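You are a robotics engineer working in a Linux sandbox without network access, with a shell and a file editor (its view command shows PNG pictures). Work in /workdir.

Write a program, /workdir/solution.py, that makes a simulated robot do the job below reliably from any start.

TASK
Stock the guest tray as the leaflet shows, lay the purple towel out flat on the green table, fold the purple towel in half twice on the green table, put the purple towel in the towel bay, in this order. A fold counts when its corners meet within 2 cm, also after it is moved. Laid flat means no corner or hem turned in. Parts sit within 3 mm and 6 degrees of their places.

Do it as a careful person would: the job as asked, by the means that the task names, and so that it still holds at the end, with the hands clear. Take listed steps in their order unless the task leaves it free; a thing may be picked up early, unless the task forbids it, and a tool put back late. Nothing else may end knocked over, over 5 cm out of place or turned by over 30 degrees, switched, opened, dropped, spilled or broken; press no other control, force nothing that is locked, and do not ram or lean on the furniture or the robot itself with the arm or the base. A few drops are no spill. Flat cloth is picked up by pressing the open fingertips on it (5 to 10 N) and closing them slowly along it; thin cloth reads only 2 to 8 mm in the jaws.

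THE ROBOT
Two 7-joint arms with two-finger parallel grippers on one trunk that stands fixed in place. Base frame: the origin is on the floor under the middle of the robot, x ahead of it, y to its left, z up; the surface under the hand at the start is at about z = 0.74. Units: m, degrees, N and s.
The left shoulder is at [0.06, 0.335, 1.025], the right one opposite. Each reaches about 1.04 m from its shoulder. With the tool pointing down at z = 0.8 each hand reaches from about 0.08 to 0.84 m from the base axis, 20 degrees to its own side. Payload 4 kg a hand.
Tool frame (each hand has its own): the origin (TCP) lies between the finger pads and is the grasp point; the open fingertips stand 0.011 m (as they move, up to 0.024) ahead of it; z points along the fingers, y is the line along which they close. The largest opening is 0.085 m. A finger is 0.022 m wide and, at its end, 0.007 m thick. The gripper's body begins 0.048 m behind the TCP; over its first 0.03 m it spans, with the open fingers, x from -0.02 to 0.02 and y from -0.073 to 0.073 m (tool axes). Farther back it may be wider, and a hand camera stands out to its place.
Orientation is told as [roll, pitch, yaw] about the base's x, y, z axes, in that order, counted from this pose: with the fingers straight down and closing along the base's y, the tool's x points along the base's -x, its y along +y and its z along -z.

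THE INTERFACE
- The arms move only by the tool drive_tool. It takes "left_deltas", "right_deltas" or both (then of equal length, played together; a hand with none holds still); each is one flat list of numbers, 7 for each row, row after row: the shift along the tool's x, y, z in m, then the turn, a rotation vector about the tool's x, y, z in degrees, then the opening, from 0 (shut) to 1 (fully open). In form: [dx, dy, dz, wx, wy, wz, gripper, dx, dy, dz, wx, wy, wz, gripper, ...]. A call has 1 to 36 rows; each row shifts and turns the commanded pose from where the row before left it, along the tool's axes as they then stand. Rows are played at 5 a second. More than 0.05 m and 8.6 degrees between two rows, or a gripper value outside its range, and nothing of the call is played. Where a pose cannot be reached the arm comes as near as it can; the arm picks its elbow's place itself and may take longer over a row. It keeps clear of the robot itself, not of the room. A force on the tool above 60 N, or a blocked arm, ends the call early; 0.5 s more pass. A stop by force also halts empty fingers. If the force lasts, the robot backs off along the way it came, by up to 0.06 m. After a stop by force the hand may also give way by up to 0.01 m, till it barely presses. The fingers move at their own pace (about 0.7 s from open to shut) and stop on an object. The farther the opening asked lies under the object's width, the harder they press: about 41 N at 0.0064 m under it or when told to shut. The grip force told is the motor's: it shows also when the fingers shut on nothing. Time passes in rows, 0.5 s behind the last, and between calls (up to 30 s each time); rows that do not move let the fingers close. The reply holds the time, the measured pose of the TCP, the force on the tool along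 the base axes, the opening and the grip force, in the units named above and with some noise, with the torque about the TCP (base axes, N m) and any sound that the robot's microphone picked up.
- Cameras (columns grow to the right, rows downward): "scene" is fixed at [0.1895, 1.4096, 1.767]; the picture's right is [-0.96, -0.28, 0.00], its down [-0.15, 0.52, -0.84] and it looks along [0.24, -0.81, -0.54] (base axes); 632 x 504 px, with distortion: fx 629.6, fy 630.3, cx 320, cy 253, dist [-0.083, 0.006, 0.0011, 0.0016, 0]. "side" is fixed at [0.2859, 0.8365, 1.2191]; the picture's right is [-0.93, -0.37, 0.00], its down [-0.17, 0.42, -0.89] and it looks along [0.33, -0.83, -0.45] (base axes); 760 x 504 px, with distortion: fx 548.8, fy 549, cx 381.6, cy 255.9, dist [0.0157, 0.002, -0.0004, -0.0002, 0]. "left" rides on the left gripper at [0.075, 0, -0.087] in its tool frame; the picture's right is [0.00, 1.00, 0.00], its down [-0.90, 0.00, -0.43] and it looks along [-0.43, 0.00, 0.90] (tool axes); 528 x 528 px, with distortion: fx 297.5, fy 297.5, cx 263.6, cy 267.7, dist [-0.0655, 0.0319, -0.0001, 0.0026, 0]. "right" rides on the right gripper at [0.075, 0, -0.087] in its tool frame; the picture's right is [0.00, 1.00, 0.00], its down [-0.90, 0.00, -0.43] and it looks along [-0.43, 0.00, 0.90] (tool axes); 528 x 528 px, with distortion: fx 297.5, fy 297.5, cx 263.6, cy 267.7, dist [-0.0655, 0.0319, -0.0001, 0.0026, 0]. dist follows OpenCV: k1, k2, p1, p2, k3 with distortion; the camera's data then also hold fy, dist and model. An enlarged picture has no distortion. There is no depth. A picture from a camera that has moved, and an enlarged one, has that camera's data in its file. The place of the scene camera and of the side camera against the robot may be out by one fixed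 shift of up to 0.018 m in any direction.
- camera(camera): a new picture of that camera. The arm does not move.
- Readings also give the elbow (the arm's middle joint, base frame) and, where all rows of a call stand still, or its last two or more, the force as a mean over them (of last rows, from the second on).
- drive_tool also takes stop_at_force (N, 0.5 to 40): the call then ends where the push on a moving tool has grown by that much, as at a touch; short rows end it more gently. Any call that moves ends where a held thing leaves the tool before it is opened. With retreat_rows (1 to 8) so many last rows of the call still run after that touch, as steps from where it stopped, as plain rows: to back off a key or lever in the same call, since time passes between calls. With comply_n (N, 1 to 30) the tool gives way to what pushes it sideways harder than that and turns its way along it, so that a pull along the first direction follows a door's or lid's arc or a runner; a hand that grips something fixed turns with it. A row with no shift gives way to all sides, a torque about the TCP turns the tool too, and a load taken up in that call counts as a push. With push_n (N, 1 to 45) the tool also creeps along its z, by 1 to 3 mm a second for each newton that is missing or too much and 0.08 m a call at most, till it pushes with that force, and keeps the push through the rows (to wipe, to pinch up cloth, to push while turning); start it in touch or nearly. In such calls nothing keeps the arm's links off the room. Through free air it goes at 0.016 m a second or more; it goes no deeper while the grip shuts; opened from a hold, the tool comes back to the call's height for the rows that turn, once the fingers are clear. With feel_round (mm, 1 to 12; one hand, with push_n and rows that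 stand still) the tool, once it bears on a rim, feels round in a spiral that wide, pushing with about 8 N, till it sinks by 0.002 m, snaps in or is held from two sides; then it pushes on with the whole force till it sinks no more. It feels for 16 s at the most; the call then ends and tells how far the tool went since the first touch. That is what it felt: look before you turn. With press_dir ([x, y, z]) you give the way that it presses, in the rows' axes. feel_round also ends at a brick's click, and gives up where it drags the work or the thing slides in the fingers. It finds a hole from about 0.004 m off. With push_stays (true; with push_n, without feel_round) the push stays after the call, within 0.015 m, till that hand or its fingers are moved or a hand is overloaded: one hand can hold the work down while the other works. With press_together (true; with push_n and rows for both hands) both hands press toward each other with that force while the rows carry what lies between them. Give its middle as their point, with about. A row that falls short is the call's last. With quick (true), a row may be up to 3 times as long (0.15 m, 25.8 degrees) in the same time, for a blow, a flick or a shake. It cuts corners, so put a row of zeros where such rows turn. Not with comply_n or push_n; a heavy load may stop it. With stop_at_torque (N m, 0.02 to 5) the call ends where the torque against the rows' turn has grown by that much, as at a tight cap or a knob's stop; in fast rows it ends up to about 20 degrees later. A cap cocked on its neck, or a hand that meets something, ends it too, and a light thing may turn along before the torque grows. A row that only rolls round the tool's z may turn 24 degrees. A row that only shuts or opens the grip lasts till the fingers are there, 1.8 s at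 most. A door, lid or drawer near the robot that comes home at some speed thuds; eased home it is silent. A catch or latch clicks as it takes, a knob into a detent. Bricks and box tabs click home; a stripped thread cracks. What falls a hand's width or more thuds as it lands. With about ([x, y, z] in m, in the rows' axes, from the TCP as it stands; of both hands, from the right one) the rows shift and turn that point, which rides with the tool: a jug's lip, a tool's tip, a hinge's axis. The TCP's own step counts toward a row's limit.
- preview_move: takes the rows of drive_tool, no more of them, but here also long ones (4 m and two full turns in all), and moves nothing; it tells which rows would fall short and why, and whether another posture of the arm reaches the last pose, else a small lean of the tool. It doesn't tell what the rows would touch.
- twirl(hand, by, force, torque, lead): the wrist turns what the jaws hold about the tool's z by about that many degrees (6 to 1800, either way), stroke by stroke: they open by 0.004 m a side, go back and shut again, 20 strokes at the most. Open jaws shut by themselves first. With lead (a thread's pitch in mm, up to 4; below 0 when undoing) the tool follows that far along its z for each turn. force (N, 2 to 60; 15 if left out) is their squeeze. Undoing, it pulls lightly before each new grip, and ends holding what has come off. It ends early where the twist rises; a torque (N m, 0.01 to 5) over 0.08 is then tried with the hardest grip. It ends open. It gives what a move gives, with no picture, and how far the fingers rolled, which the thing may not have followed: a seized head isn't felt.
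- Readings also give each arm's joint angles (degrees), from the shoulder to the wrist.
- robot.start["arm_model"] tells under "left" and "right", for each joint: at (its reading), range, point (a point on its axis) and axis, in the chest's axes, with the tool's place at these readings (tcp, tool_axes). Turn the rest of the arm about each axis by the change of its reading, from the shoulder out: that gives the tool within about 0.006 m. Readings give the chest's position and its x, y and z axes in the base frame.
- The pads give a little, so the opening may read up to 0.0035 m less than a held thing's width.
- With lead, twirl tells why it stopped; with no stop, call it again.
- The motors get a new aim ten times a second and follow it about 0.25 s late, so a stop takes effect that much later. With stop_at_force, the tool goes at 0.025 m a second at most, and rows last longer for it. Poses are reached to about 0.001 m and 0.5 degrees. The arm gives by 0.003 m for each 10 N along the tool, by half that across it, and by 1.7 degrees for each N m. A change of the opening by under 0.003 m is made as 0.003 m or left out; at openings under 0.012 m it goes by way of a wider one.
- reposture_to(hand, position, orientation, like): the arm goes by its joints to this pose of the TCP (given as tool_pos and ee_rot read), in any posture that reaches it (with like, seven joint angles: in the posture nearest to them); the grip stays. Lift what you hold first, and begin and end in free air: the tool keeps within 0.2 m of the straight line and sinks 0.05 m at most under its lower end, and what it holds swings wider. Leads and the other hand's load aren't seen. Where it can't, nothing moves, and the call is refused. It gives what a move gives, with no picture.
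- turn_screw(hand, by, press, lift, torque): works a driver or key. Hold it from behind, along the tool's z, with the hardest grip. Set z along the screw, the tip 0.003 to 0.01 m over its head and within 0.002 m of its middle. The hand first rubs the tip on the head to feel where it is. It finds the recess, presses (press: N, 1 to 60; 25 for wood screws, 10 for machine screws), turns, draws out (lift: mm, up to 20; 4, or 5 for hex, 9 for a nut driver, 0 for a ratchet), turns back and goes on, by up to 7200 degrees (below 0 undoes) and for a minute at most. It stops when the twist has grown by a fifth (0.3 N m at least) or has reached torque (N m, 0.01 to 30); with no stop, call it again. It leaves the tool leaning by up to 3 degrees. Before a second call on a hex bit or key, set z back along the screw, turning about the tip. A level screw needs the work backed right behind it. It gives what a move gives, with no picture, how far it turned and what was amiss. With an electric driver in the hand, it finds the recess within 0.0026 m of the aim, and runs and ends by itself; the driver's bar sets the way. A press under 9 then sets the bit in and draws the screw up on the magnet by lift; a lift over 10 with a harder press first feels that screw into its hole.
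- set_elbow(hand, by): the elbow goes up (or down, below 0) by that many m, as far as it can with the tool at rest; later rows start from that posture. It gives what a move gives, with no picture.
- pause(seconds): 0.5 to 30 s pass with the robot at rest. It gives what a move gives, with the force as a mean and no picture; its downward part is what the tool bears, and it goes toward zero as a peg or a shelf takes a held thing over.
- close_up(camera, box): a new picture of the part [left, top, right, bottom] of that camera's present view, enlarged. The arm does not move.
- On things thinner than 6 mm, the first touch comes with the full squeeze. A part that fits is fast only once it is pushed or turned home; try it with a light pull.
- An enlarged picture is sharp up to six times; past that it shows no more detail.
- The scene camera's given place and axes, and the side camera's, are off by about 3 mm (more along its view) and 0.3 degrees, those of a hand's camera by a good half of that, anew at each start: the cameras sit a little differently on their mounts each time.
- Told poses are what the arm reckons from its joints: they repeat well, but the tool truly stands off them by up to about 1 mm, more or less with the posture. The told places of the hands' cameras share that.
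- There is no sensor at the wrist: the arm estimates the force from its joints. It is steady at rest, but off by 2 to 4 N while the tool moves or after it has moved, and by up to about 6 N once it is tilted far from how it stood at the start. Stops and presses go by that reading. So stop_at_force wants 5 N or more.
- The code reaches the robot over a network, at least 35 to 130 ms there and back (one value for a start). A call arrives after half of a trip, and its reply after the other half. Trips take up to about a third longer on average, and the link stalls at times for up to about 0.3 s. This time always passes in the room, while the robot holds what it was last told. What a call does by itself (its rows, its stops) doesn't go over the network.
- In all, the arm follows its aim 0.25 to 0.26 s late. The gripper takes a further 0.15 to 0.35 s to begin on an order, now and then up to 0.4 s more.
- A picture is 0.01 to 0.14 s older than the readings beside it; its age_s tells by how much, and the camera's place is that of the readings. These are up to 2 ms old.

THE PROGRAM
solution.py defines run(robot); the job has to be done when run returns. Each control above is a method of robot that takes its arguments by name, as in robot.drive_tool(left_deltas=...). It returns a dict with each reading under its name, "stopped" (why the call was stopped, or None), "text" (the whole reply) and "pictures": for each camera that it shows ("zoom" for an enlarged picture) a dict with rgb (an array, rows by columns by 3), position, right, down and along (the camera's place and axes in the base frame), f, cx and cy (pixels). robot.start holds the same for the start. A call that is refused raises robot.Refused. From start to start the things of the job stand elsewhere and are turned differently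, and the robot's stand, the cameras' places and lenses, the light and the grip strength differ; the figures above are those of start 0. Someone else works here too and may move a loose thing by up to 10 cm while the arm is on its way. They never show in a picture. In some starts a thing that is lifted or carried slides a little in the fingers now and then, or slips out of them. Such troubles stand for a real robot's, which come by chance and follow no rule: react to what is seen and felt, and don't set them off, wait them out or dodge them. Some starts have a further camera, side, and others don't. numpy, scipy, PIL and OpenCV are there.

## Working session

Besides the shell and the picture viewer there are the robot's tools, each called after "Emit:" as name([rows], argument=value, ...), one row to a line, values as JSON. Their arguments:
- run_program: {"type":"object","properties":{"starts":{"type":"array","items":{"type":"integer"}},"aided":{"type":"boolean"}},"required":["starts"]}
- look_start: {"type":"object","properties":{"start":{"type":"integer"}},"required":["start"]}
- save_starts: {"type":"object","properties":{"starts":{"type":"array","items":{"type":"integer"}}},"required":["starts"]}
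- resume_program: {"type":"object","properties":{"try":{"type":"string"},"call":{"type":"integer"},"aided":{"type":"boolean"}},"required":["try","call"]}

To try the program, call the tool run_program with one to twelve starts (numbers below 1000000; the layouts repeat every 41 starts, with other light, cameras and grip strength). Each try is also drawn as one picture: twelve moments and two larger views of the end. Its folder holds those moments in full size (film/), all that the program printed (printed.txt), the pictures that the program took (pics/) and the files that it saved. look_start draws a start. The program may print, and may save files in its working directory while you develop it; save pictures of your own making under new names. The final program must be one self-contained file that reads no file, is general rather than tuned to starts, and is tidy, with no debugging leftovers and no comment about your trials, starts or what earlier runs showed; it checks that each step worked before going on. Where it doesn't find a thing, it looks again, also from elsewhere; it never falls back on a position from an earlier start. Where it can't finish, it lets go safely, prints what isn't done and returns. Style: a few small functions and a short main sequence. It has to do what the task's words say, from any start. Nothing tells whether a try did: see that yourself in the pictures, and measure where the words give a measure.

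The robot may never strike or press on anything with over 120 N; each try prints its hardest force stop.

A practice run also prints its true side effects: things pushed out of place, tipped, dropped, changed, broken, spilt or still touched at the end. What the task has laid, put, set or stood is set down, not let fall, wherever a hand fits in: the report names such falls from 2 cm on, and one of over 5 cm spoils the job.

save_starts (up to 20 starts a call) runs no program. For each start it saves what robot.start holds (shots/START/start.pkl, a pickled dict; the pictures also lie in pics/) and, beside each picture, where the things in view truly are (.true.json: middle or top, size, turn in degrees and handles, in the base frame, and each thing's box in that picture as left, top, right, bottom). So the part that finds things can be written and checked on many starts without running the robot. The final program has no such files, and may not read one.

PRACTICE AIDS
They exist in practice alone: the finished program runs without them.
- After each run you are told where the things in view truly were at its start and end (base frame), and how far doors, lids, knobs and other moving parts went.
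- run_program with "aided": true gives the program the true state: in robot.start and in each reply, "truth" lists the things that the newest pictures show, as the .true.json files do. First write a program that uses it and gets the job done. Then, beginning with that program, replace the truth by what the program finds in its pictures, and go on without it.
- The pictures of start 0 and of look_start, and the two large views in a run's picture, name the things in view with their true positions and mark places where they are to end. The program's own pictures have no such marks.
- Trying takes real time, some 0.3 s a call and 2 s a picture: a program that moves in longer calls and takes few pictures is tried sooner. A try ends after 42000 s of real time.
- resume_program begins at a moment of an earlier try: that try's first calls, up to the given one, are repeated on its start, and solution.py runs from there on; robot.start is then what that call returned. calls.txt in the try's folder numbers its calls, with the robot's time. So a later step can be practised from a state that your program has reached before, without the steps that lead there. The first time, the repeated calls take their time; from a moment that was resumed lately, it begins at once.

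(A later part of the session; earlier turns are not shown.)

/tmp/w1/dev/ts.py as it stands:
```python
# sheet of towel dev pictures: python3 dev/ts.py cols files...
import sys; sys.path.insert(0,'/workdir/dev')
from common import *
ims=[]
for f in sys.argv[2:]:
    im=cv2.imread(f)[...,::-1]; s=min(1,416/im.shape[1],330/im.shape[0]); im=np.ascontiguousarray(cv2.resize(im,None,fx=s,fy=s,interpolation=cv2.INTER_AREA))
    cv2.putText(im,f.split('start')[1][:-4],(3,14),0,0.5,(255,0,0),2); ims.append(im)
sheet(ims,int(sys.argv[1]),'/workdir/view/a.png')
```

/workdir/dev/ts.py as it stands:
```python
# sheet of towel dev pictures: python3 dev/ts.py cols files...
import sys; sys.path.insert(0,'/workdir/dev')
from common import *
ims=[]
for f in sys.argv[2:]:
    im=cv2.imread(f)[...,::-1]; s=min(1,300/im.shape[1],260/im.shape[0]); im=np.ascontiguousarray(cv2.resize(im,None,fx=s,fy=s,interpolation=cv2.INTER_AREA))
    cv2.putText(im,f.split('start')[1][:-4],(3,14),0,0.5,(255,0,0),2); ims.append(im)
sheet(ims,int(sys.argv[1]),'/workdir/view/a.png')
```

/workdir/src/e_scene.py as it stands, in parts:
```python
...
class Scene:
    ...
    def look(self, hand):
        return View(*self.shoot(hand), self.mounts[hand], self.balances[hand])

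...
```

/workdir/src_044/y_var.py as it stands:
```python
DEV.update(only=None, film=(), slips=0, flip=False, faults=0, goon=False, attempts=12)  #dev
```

```bash
cd /workdir && python3 dev/tx.py 046; cat > dev/sh.sh <<'E'
#!/bin/bash
cd /workdir; for d in runs/$1_start*; do for k in turned look pinched _in stowed; do ls $d/t*$k.jpg 2>/dev/null | tail -1 | grep . || ls $d/t*look.jpg | head -1; done; done > /tmp/l.txt; python3 dev/ts.py 5 $(cat /tmp/l.txt)
E
chmod +x dev/sh.sh; dev/sh.sh 046; grep -h 'TOWEL in\|Trouble' runs/046*/log.txt | cut -c1-150
```

```text
046_1   d2 T0 l1  AB,DC  -1, 14  -2, -6 | aim  -2,  7 | ABD   1,  7  -5,  4  -1, -6 zB 24 [13 13] | bay  -3, 14  -6, 15  -3,  0 zB 23 [15 15] {inset=.056, shut=.02}
046_12  d2 T0 r1  AB,DC  -4, 10   4, -5 | aim   5,  3 | ABD   6,  6   6, -2   7, -5 zB 22 [11 11] | bay  -2, 27   3, 21  -2, 26 zB 29 [26 27] {inset=.064, shut=.027, height=.012, open=.082}
046_14  d1 T0 l1  AB,DC   1, 20  -9, -3 | aim  -4, 18 | ABD   1,  6   0,  3  -7, -2 zB 20 [12 12] | bay   0, 16   5, 10  -3,  2 zB 18 [14 16] {inset=.064, height=.012, open=.082}
046_19  d2 T0 l1  AB,DC  -1, 19  -2, -9 | aim   6,  6 | ABD  14,  0  13, -1   1, -9 zB 25 [15 15] | bay   9, 11  16,  4   1,  0 zB 21 [16 16] {inset=.064, shut=.02, bite=.066}
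046_21  d2 T0 l1  AB,DC  -3, 12   2, -6 | aim   3,  1 | ABD   9, -6   5, -7   5, -6 zB 25 [ 8 10] | bay  -2, 16  -2, 23   1, 10 zB 23 [23 23] {inset=.064, shut=.023, open=.082}
046_6   d2 T0 l1  AB,DC   0,  8   1, -4 | aim   0,  2 | ABD   4,  9   3, -7   5, -4 zB 23 [16 16] | bay   5,  0   9,-10  12,-13 zB 25 [17 17] {inset=.056, shut=.02, height=.012, open=.082}
046_9   d2 T0 l1  AB,DC   3, 14   5,-11 | aim   0,  1 | ABD  13, -7   5,-14   7,-11 zB 26 [14 14] | bay  22, -5  24,-19  17, -4 zB 43 [30 30] {inset=.056, shut=.027}
[77 148 778] TOWEL in (0.02, 4.5, [-2.3, -0.3, 0.9])
[77 145 736] TOWEL in (0.0255, 2.0, [-0.4, 2.5, 2.5])
[70 134 637] TOWEL in (0.0139, 33.4, [1.0, 2.5, 5.4])
[77 143 742] TOWEL in (0.0207, 2.7, [0.2, 1.6, 1.3])
[80 147 770] TOWEL in (0.0226, 1.7, [0.3, -0.1, 0.5])
[77 141 753] TOWEL in (0.0209, 4.4, [1.7, -0.5, 4.2])
[77 163 812] TOWEL in (0.0252, 0.7, [2.5, -0.3, 1.0])
```

View /workdir/view/a.png

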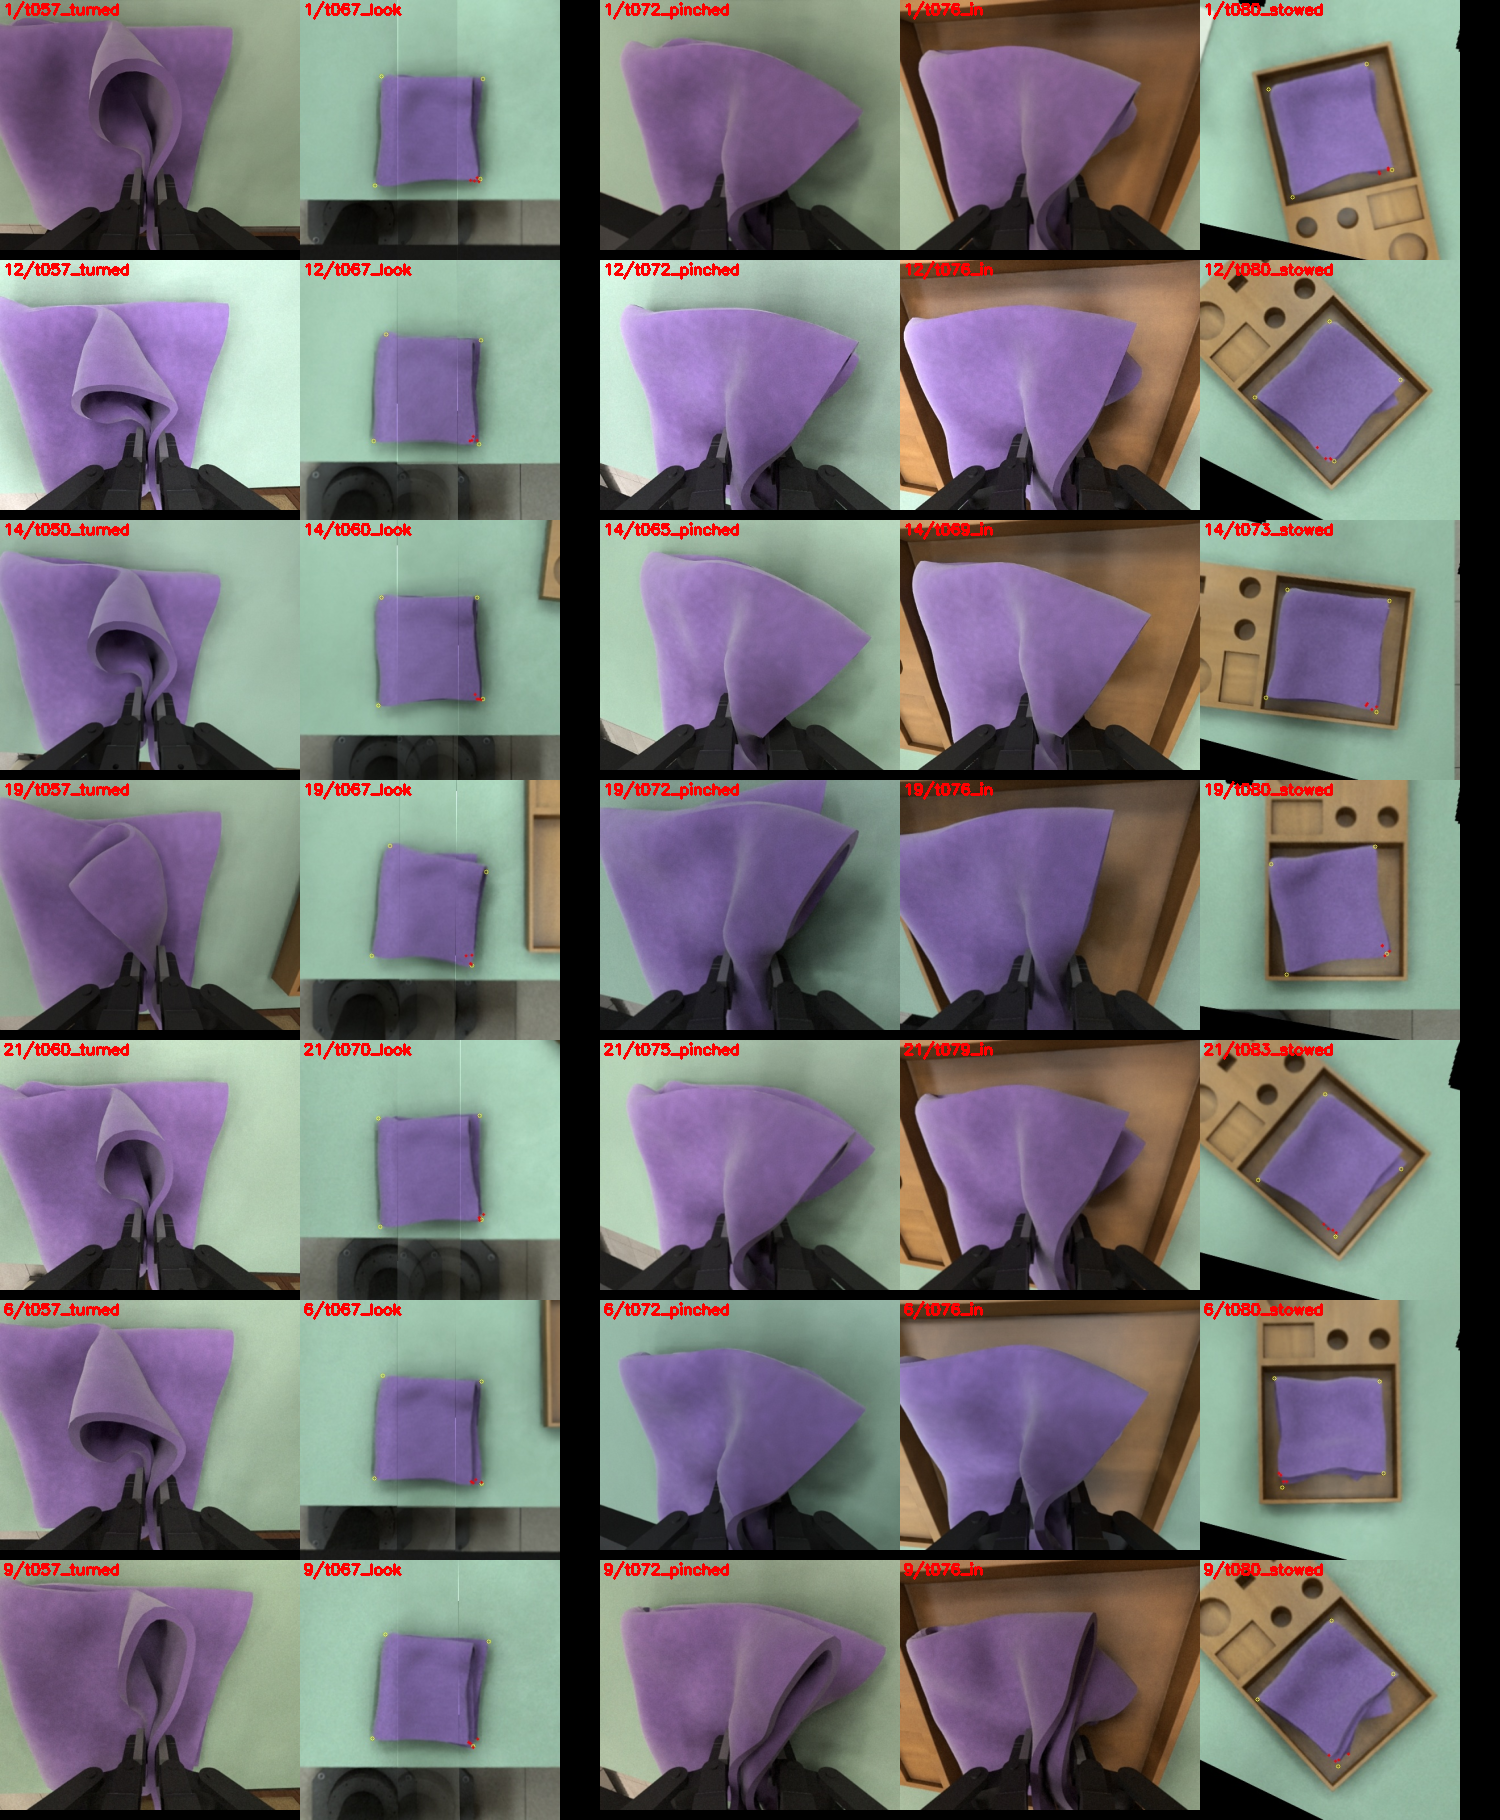

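```bash
cd /workdir && ls && cat src/h_towel.py && cat src/y_var.py && cat dev/mkvar.py
```

```text
build.sh
dev
final_044.py
pics
runs
shots
solution.py
src
src_034
src_035
src_036
src_037
src_040
src_041
src_042
src_044
start0
view

# ---------------------------------------------------------------- the towel

SIDE, LAYER = 0.317, 0.006
BITE = 0.05  # how far the jaws are open when they come down on an edge
OUTSIDE = 0.004  # how far outside an edge the outer finger comes down
FLAP = 0.045  # how far a pinched edge unrolls when it is let go
SKEWS = (0.015, 0.001)  # how far the left and the right corner are led to the right in the first fold
LAYING_LEANS = sorted((max(along - 10, 2 * (10 - along)) + 3 * abs(across), along, across)
                      for along in range(-20, 41, 5) for across in range(-18, 19, 6))
PACKET = Shape([prism(175, 100, 0, 0, 120)], [], None, 180)  # the folded towel, hanging from the jaws


@dataclass
class Outline:
    """The towel from above. Its corners run far left, near left, near right, far right."""
    corners: np.ndarray
    area: float
    rim: np.ndarray

    @property
    def middle(self):
        return self.corners.mean(0)

    @property
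    def lengths(self):
        return np.linalg.norm(self.corners - np.roll(self.corners, -1, axis=0), axis=1)

    def ends(self, side):
        return self.corners[side % 4], self.corners[(side + 1) % 4]

    def outward(self, side):
        first, last = self.ends(side)
        return np.cross(unit(last - first), Z)

    def edge(self, point, outward):
        """How far out the towel reaches on a finger's breadth, along the line through a point."""
        near = self.rim[abs((self.rim - point) @ np.cross(Z, outward)) < 0.011]
        return point + outward * ((near - point) @ outward).max()

    def shown_in(self, view, height):
        """Whether the towel still ends here, as far as the view tells."""
        inward = 0.012 * unit(self.middle - self.rim)
        inside, outside = self.rim + Z * height + inward, self.rim + Z * height - inward
        purple = view.coloured(TOWEL_COLOUR)
        agree = (sample(purple, view.project(inside)) - sample(purple, view.project(outside)))[view.sees(inside) & view.sees(outside)]
        note('shown', len(agree), round(float(agree.mean()), 2))  #dev
        return agree.sum() >= 0.6 * len(agree)

    def measures(self, depth, width, tolerance):
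        """Whether it is a full rectangle of this size."""
        diagonals = np.linalg.norm(self.corners[:2] - self.corners[2:], axis=1)
        return (abs(self.lengths - (depth, width, depth, width)).max() < tolerance and np.ptp(diagonals) < 2 * tolerance
                and abs(self.area - depth * width) < tolerance * (depth + width))


LEFT, NEAR, RIGHT, FAR = range(4)


@dataclass
class Pinch:
    """One hand's hold on an edge of the towel: the outer finger comes down beside it, the inner one on it."""
    hand: Hand
    edge: np.ndarray
    outward: np.ndarray
    sense: int  # on which side the hand's camera is
    width: float
    layers: int = 1
    shut: float = 0

    def tool(self, tips, outward=None, tilt=0):
        """The pose with the shut fingertips at this point."""
        outward = self.outward if outward is None else outward
        return backed(tool_pose(tips, heading(outward) + 90 * self.sense, np.cross(Z, outward) * tilt), tip_ahead(0))

    @property
    def flap(self):
        """How much of the towel comes into the jaws."""
        return self.width - OUTSIDE

    def closing(self, width):
        """The pose at this opening with the inner finger on its spot and the outer one low over the table."""
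        tilt = np.radians(5 * self.layers)
        tilt = min(tilt, 0.003 * self.layers / max(width, 0.001))
        inner = self.edge - self.outward * self.flap + Z * (0.0035 * self.layers)
        middle = inner + (self.outward * np.cos(tilt) - Z * np.sin(tilt)) * width / 2
        return backed(self.tool(middle, tilt=np.degrees(tilt)), tip_ahead(width) - tip_ahead(0))

    @property
    def start(self):
        return self.closing(self.width)


def sharpened(corner, neighbours, rim):
    """Where the two edges meet that run from a rounded corner toward its neighbours."""
    normals, offsets = [], []
    for neighbour in neighbours:
        along = unit(neighbour - corner)
        ahead, aside = (rim - corner) @ along, (rim - corner) @ (-along[1], along[0])
        near = rim[(0.008 < ahead) & (ahead < 0.045) & (abs(aside) < 0.007)]
        if len(near) < 10:
            return corner
        normals.append(np.linalg.svd(near - near.mean(0))[2][1])
        offsets.append(normals[-1] @ near.mean(0))
    meeting = np.linalg.lstsq(normals, offsets, rcond=None)[0]
    return meeting if distance(meeting, corner) < 0.008 else corner


def trace(scene, views, height):
    """The outline, in these views, of the towel with its edges at this height."""
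    steps = np.arange(-0.3, 0.3, 0.001)
    points = GRID[scene.towel].mean(0) + steps[:, None, None] * X + steps[:, None] * Y + height * Z
    patch = largest(overhead(views, [view.coloured(TOWEL_COLOUR) for view in views], points) > 0.6)
    if patch.sum() < 5000:
        raise Trouble('the towel is not to be seen')
    patch = ndimage.binary_fill_holes(patch)
    rim = points[ndimage.binary_dilation(patch) & ~patch][:, :2]
    hull = cv2.approxPolyDP(cv2.convexHull(np.float32(rim)), 0.001, True)[:, 0]
    rough = np.array(max(itertools.combinations(hull, 4), key=lambda four: cv2.contourArea(np.array(four))), float)
    rough = np.roll(rough, -rough.sum(1).argmax(), axis=0)
    corners = [sharpened(rough[i], rough[[i - 1, i - 3]], rim) for i in range(4)]
    return Outline(np.insert(corners, 2, TABLE, axis=1), patch.sum() * 1e-6, np.insert(rim, 2, TABLE, axis=1))


def look_at_towel(scene, layers):
    """Look down on the towel with both cameras."""
    for _ in range(2):
        if not scene.towel.any():
            raise Trouble('the towel is not to be seen')
        middle = GRID[scene.towel].mean(0)
        for hand in scene.arms.hands:
            over = tool_pose(flat(middle) + (0, 0.145 * hand.side, 1.06), 90 * hand.side)
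            travel(scene, hand, within_reach(hand, over), JAWS)
        scene.arms.play()
        views = [scene.look(hand) for hand in scene.arms.hands]
        scene.map_table(views)
        if scene.towel.any() and distance(GRID[scene.towel].mean(0), middle) < 0.06:
            break
    outline = trace(scene, views, LAYER * layers)
    tnote('look', outline, views)  #dev
    return outline


def together(goals, stride=0.02):
    """Queue straight moves that the hands begin and end together."""
    rows = max(len(hand.path(hand.aim, hand.yaw, goal, stride)[0]) for hand, goal in goals.items())
    for hand, goal in goals.items():
        hand.go(goal, rows=rows)


def take(scene, pinches, outline=None):
    """Press the open fingertips down, and draw the outer finger in while the inner one holds still."""
    for pinch in pinches:
        travel(scene, pinch.hand, backed(pinch.start, 0.06), pinch.width)
    scene.arms.play()
    for pinch in pinches:
        pinch.hand.arrive()
    if outline and not outline.shown_in(scene.look(pinch.hand), LAYER * pinch.layers):
        raise Trouble('the towel is no longer where it was')
    together({pinch.hand: moved(pinch.start, 0.002 * Z) for pinch in pinches})
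    scene.arms.play()
    for pinch in pinches:
        widths = pinch.shut + (pinch.width - pinch.shut) * np.clip(np.arange(13, -4, -1) / 11, 0, 1)
        offset = pinch.hand.aim @ inverse(pinch.start)
        for leading, width in zip(widths[1:], widths):
            pinch.hand.step(offset @ pinch.closing((leading + width) / 2), width)
    scene.arms.play(push_n=7)
    tnote('pinched', [(p.hand.name, p.hand.reading('width'), 'G%.1f' % p.hand.reading('grip_force'), p.hand.reading('force'), np.round(p.hand.aim[:3, 3], 4), round((p.edge - place(p.hand.aim, 0.024 * Z)) @ p.outward, 4), p.hand.reading('joint angles')) for p in pinches])  #dev
    if any(pinch.hand.reading('width') < min(0.0026 * pinch.layers, 0.008) for pinch in pinches):
        raise Trouble('the fingers missed the towel')


def let_go(scene, hands, *strokes):
    """Open the jaws in strokes, each a shift of the hands and an opening, and rise."""
    for hand in hands:
        for shift, width in strokes:
            start, opening = hand.aim, max(hand.opening, hand.reading('width'))
            for part in (1 / 4, 2 / 4, 3 / 4, 1, 1):
                hand.step(within_reach(hand, moved(start, shift * part)), opening + (width - opening) * part)
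        for rise, stride in ((0.03, 0.01), (0.05, 0.025)):
            hand.go(within_reach(hand, moved(hand.aim, rise * Z)), stride=stride)
    scene.arms.play()
    tnote('let go')  #dev


def unroll(scene, hands, onward):
    """Let go of an edge that has been turned over: it is curled up in the jaws, and has to unroll onward."""
    let_go(scene, hands, (-0.018 * onward, 0.043), (0.045 * onward + 0.004 * Z, 0.06))


def hem_pinches(scene, outline, side, insets, width):
    """Both hands' holds on the near or far hem, so far from its left and right end."""
    ends = sorted(outline.ends(side), key=lambda corner: -corner[1])
    along, outward = unit(ends[0] - ends[1]), outline.outward(side)
    return [Pinch(hand, outline.edge(end - along * inset * hand.side, outward), outward, hand.side * int(np.sign(outward[0])), width)
            for hand, end, inset in zip(scene.arms.hands, ends, insets)]


def flat_spot(scene):
    """The pose of the square of table where the spread towel has most room and both hands reach it."""
    free = scene.table
    for thing in (scene.tray, scene.board, scene.leaflet):
        free = free & ~thing.covers(GRID)
    room = np.minimum(ndimage.distance_transform_edt(free) * CELL, 0.035)
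    room += 0.1 * np.minimum(ndimage.distance_transform_edt(~scene.tray.covers(GRID)) * CELL, 0.1)
    middles, best = GRID[::2, ::2].reshape(-1, 3), (-np.inf, None)
    square = np.array([turn(Z, yaw) @ (0.5, at, 0) for yaw in range(0, 360, 90) for at in np.arange(-0.5, 0.5, 0.1)]) * SIDE
    for yaw in range(-20, 21, 5):
        worth = on_grid(room, middles[:, None] + square @ turn(Z, yaw).T).min(1) - 1e-4 * abs(yaw) - 0.02 * middles[:, 0]
        for hand in scene.arms.hands:
            far, near = (np.linalg.norm(flat(middles + turn(Z, yaw) @ (ahead, 0.13 * hand.side, 0) - hand.shoulder), axis=1)
                         for ahead in (0.14, -0.12))
            worth -= np.maximum(far - 0.7, 0) + np.maximum(0.29 - near, 0)
        best = max(best, (worth.max(), pose(middles[worth.argmax()], turn(Z, yaw))), key=by_score)
    note('flat spot', round(best[0], 4), show(best[1]))  #dev
    return best[1]


def draw_out(scene, outline, lift):
    """Take the near hem with both hands and draw the towel out over the table, if need be after lifting it clear."""
    spot, insets = flat_spot(scene), (0.02, 0.02) if lift else (0.06, 0.016)
    pinches = hem_pinches(scene, outline, NEAR, insets, BITE if lift else 0.047)
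    take(scene, pinches)
    span = min(distance(pinches[0].edge, pinches[1].edge) + 0.01, SIDE - sum(insets) - 0.004)
    hanging = SIDE - BITE

    def carry(back, height, stride):
        tips = [(SIDE / 2 - back, (insets[1] - insets[0] + span * hand.side) / 2, height) for hand in scene.arms.hands]
        together({pinch.hand: within_reach(pinch.hand, pinch.tool(place(spot, tip), -spot[:3, 0], 90 * max(height - 0.03, 0)))
                  for pinch, tip in zip(pinches, tips)}, stride)

    together({pinch.hand: moved(pinch.hand.aim, 0.02 * Z) for pinch in pinches}, 0.01)
    if lift:
        carry(SIDE / 2 - place(inverse(spot), outline.middle)[0], hanging + 0.03, 0.025)
        carry(-0.015, hanging + 0.03, 0.025)
        carry(-0.015, hanging + 0.01, 0.025)
        carry(hanging - 0.025, 0.03, 0.02)
    carry(hanging, 0.03, 0.012)
    carry(hanging, 0.015, 0.012)
    scene.arms.play()
    tnote('laid')  #dev
    let_go(scene, scene.arms.hands, (0 * Z, 0.05))


def lay_flat(scene):
    """Draw the towel out till it lies flat, and tell its outline."""
    for attempt in range(5):
        outline = look_at_towel(scene, 1)
        if outline.measures(SIDE, SIDE, 0.018):
            return outline
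        draw_out(scene, outline, lift=attempt > 0)
    raise Trouble('the towel does not lie flat')


def turn_over(scene, pinches, targets, height):
    """Carry the pinched edge in an arc, till the fingertips stand over the targets at this height."""
    starts = [place(pinch.hand.aim, tip_ahead(0) * Z) for pinch in pinches]
    for angle in np.linspace(0, np.pi, 17)[1:]:
        part, rise = (1 - np.cos(angle)) / 2, Z * (0.105 * np.sin(angle) + height)
        together({pinch.hand: pinch.tool(start + ((target - start) * part + rise) * angle / np.pi)
                  for pinch, start, target in zip(pinches, starts, targets)}, 0.04)
    scene.arms.play()
    tnote('turned')  #dev


def fold_toward(scene):
    """The first fold, once the towel lies flat: both hands lay the far hem on the near one.

    The upper layer goes a little to the right, since it gains on the lower one in the second fold.
    """
    outline = lay_flat(scene)
    scene.hem = outline.ends(NEAR)
    pinches = hem_pinches(scene, outline, FAR, (0.016, 0.016), BITE)
    take(scene, pinches, outline)
    onward = outline.outward(NEAR)
    right = np.cross(Z, onward)
    targets = [corner - onward * FLAP + right * (0.016 * hand.side + skew)
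               for hand, corner, skew in zip(scene.arms.hands, outline.ends(NEAR), VAR['skews'])]
    turn_over(scene, pinches, targets, 0.022)
    unroll(scene, scene.arms.hands, onward)


def ease(obstacles, pinch, tools):
    """How well a hand gets to these poses: clear of everything, and well within its reach."""
    points = hand_points(round(1000 * pinch.width))
    gap = min(min(obstacles.gaps(place(tool, points))[1:], default=1) for tool in tools)
    _, spans, _, _, windings = zip(*map(pinch.hand.posture, tools))
    strain = 0.1 * max(max(spans) - 0.66, 0) + 1e-4 * max(np.abs(windings).max() - 120, 0)
    return min(gap, 0.02) - strain - sum(not pinch.hand.reaches(tool) for tool in tools)


def fold_across(scene):
    """The second fold: one hand lays the left end on the right one, so that the near corners meet."""
    outline = look_at_towel(scene, 2)
    if not outline.measures(SIDE / 2, SIDE, 0.04):
        raise Trouble('the towel is not folded in half')
    left, right = scene.hem if max(map(distance, scene.hem, outline.ends(NEAR))) < 0.025 else outline.ends(NEAR)
    outward = unit(left - right)
    onward = np.cross(Z, outward)
    edge = outline.edge(left - onward * VAR['inset'], outward)
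    target = edge - outward * ((2 * edge - left - right) @ outward - FLAP + VAR['more']) - onward * VAR['back']
    options = [Pinch(hand, edge, outward, sense, BITE, 2) for hand in scene.arms.hands for sense in (1, -1)]
    obstacles = Obstacles(scene)
    pinch = max(options, key=lambda option: ease(obstacles, option, [option.start, option.tool(target + 0.03 * Z)]))
    note('AIM', mm([left, right, edge, target]), pinch.hand.name, pinch.sense)  #dev
    park(scene, pinch.hand.other)
    take(scene, [pinch], outline)
    turn_over(scene, [pinch], [target], 0.034)
    unroll(scene, [pinch.hand], -outward)


def laying(pinch, outline, tips, outward, lifting=False):
    """The poses that lay the hanging towel down till the fingertips are over a point, and what their leans cost."""
    hanging = (pinch.edge - outline.edge(pinch.edge, -pinch.outward)) @ pinch.outward - pinch.flap
    yaw, way, cost = heading(outward) + 90 * pinch.sense, [], 0
    for ahead, height in [(-hanging, hanging + 0.05), (-hanging, hanging + 0.02), (-0.03, 0.045), (0, 0.02 if lifting else VAR['height'])]:
        for awkwardness, along, across in LAYING_LEANS:
            along += VAR['tilt'] * (ahead == 0 and not lifting)
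            lean = along * np.cross(Z, outward) + across * outward
            tool = backed(tool_pose(tips + outward * ahead + Z * height, yaw, lean), tip_ahead(0))
            if pinch.hand.reaches(tool):
                break
        way.append(tool)
        cost += awkwardness
    return way, cost


def plan_stowing(scene, outline):
    """The best hold on the folded towel's open end, the way it then points in the bay, and the poses that lay it there."""
    hand, obstacles = scene.arms.right, Obstacles(scene)
    outward = unit(np.mean(outline.ends(RIGHT), axis=0) - np.mean(outline.ends(LEFT), axis=0))
    edge = outline.edge(outline.middle + VAR['offset'] * outline.outward(NEAR), outward)
    options = []
    for sense, quarter in itertools.product((1, -1), range(4)):
        pinch = Pinch(hand, edge, outward, sense, VAR['bite'], 4, VAR['shut'])
        tips = (edge - outward * (pinch.flap - max(0.008, pinch.shut / 2)) - outline.middle) @ turn(Z, heading(outward))
        laid = scene.bay @ pose(rotation=turn(Z, 90 * quarter))
        way, leaning = laying(pinch, outline, place(laid, tips), laid[:3, 0])
        turning = abs(hand.unwound(way[0]) - hand.unwound(pinch.start))
        options.append((ease(obstacles, pinch, [pinch.start, *way]) - 2e-5 * turning - 5e-5 * leaning, pinch, laid[:3, 0], way))
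    note('stow options', [round(float(o[0]), 4) for o in options], [np.int32(yaw_and_lean(t)[1] @ pose(rotation=turn(Z, heading(max(options, key=by_score)[2])))[:3, :2]).tolist() for t in max(options, key=by_score)[3]])  #dev
    return max(options, key=by_score)[1:]


def lies_in_bay(scene):
    """Look down on the bay, find the tray again, and tell whether the towel lies within the bay's walls."""
    hand, middle = scene.arms.right, scene.bay[:3, 3]
    travel(scene, hand, within_reach(hand, tool_pose(middle + 0.28 * Z, heading(middle - hand.shoulder))), JAWS).arrive()
    view = scene.look(hand)
    sight_tray(scene, view, BAY)
    if sample(view.coloured(TOWEL_COLOUR), view.project(place(scene.bay, loop(150, 150, 40, 15)))).mean() < 0.3:
        return False
    scene.map_table([view])
    outline = trace(scene, [view], 0.02)
    tnote('stowed', outline, [view])  #dev
    note('in bay', mm(place(inverse(scene.bay), outline.rim).min(0)), mm(place(inverse(scene.bay), outline.rim).max(0)))  #dev
    if abs(place(inverse(scene.bay), outline.rim)).max() > 0.106:
        raise Trouble('the towel lies over the wall of the bay')
    return True


def stow(scene):
    """Take the folded towel by its open end, which keeps the layers together, and lay it into the bay spine first."""
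    hand = scene.arms.right
    if lies_in_bay(scene):
        return
    outline = look_at_towel(scene, 4)
    if not outline.measures(SIDE / 2, SIDE / 2, 0.035):
        raise Trouble('the towel is not folded in half twice')
    pinch, onward, way = plan_stowing(scene, outline)
    park(scene, hand.other)
    take(scene, [pinch], outline)
    for tool in laying(pinch, outline, pinch.edge - pinch.outward * pinch.flap, pinch.outward, True)[0][::-1]:
        hand.go(tool, stride=0.018)
    hand.play()
    tnote('lifted')  #dev
    hand.load, hand.held, scene.towel = Thing('towel', PACKET), np.eye(4), np.zeros_like(scene.towel)
    travel(scene, hand, way[0]).play()
    tnote('over')  #dev
    for tool in way[1:]:
        hand.go(tool, stride=0.015)
    hand.play()
    tnote('in', (hand.reading('width'), hand.reading('grip_force'), hand.reading('force')))  #dev
    hand.load = None
    let_go(scene, [hand], (((VAR['open'] - hand.reading('width')) / 2 + VAR['lead']) * onward + 0.005 * Z, VAR['open']))
    note('bay', show(scene.bay), 'outward', np.round(onward, 2))  #dev
    if not lies_in_bay(scene):
        raise Trouble('the towel has not reached the bay')
DEV.update({'only': ('towel',), 'film': (), 'slips': 0, 'flip': False, 'faults': 0, 'goon': False, 'attempts': 2, 'own': ('pinched', 'turned', 'in')})  #dev
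VAR = {'inset': 0.06, 'more': 0.007, 'back': 0.001, 'height': 0.02, 'tilt': 0, 'offset': 0.01, 'bite': 0.078, 'shut': 0, 'open': 0.06, 'lead': 0.002, 'skews': (0.018, -0.003)}  #dev
def choose(scene):  #dev
    per, keys = {1: {'inset': 0.056, 'shut': 0.02}, 6: {'inset': 0.056, 'shut': 0.02, 'height': 0.012, 'open': 0.082}, 9: {'inset': 0.056, 'shut': 0.027}, 12: {'inset': 0.064, 'shut': 0.027, 'height': 0.012, 'open': 0.082}, 14: {'inset': 0.064, 'height': 0.012, 'open': 0.082}, 19: {'inset': 0.064, 'shut': 0.02, 'bite': 0.066}, 21: {'inset': 0.064, 'shut': 0.023, 'open': 0.082}}, {1: [0.4437, 0.1199, 1.0924, 0.456, -0.2959, 1.0781], 6: [0.5181, 0.1628, 1.0416, 0.4652, -0.2811, 1.0831], 9: [0.5335, 0.1061, 1.0012, 0.4755, -0.3624, 1.0694], 12: [0.517, 0.1677, 1.0434, 0.4409, -0.3181, 1.0739], 14: [0.3784, 0.6779, 1.0171, 0.5064, -0.1982, 1.0503], 19: [0.4455, 0.1136, 1.0463, 0.4951, -0.2243, 1.0393], 21: [0.4298, 0.1623, 1.093, 0.431, -0.1604, 1.0526]}  #dev
    here = [*scene.arms.latest['left_tool_pos'], *scene.arms.latest['right_tool_pos']]  #dev
    if per: s = min(keys, key=lambda s: distance(keys[s], here)); VAR.update(per[s]); note('VAR', per[s])  #dev
# mkvar.py 'DEV args' 'base dict' start:'dict args' ...  -> src/y_var.py, then builds
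import sys,pickle,os
def mk(dev,base,per):
    keys={s:[round(float(v),4) for v in (lambda d:[*d['left_tool_pos'],*d['right_tool_pos']])(pickle.load(open(f'/workdir/shots/{s}/start.pkl','rb')))] for s in per}
    open('/workdir/src/y_var.py','w').write(f'''DEV.update({dev!r})  #dev
VAR = {base!r}  #dev
def choose(scene):  #dev
    per, keys = {per!r}, {keys!r}  #dev
    here = [*scene.arms.latest['left_tool_pos'], *scene.arms.latest['right_tool_pos']]  #dev
    if per: s = min(keys, key=lambda s: distance(keys[s], here)); VAR.update(per[s]); note('VAR', per[s])  #dev
''')
    os.system('/workdir/build.sh')
TOWEL=dict(only=('towel',), film=(), slips=0, flip=False, faults=0, goon=False, attempts=2)
BASE=dict(inset=0.06,more=0.007,back=0.001,height=0.02,tilt=0,offset=0.01,bite=0.078,shut=0,open=0.06,lead=0.002,skews=(0.018,-0.003))
```

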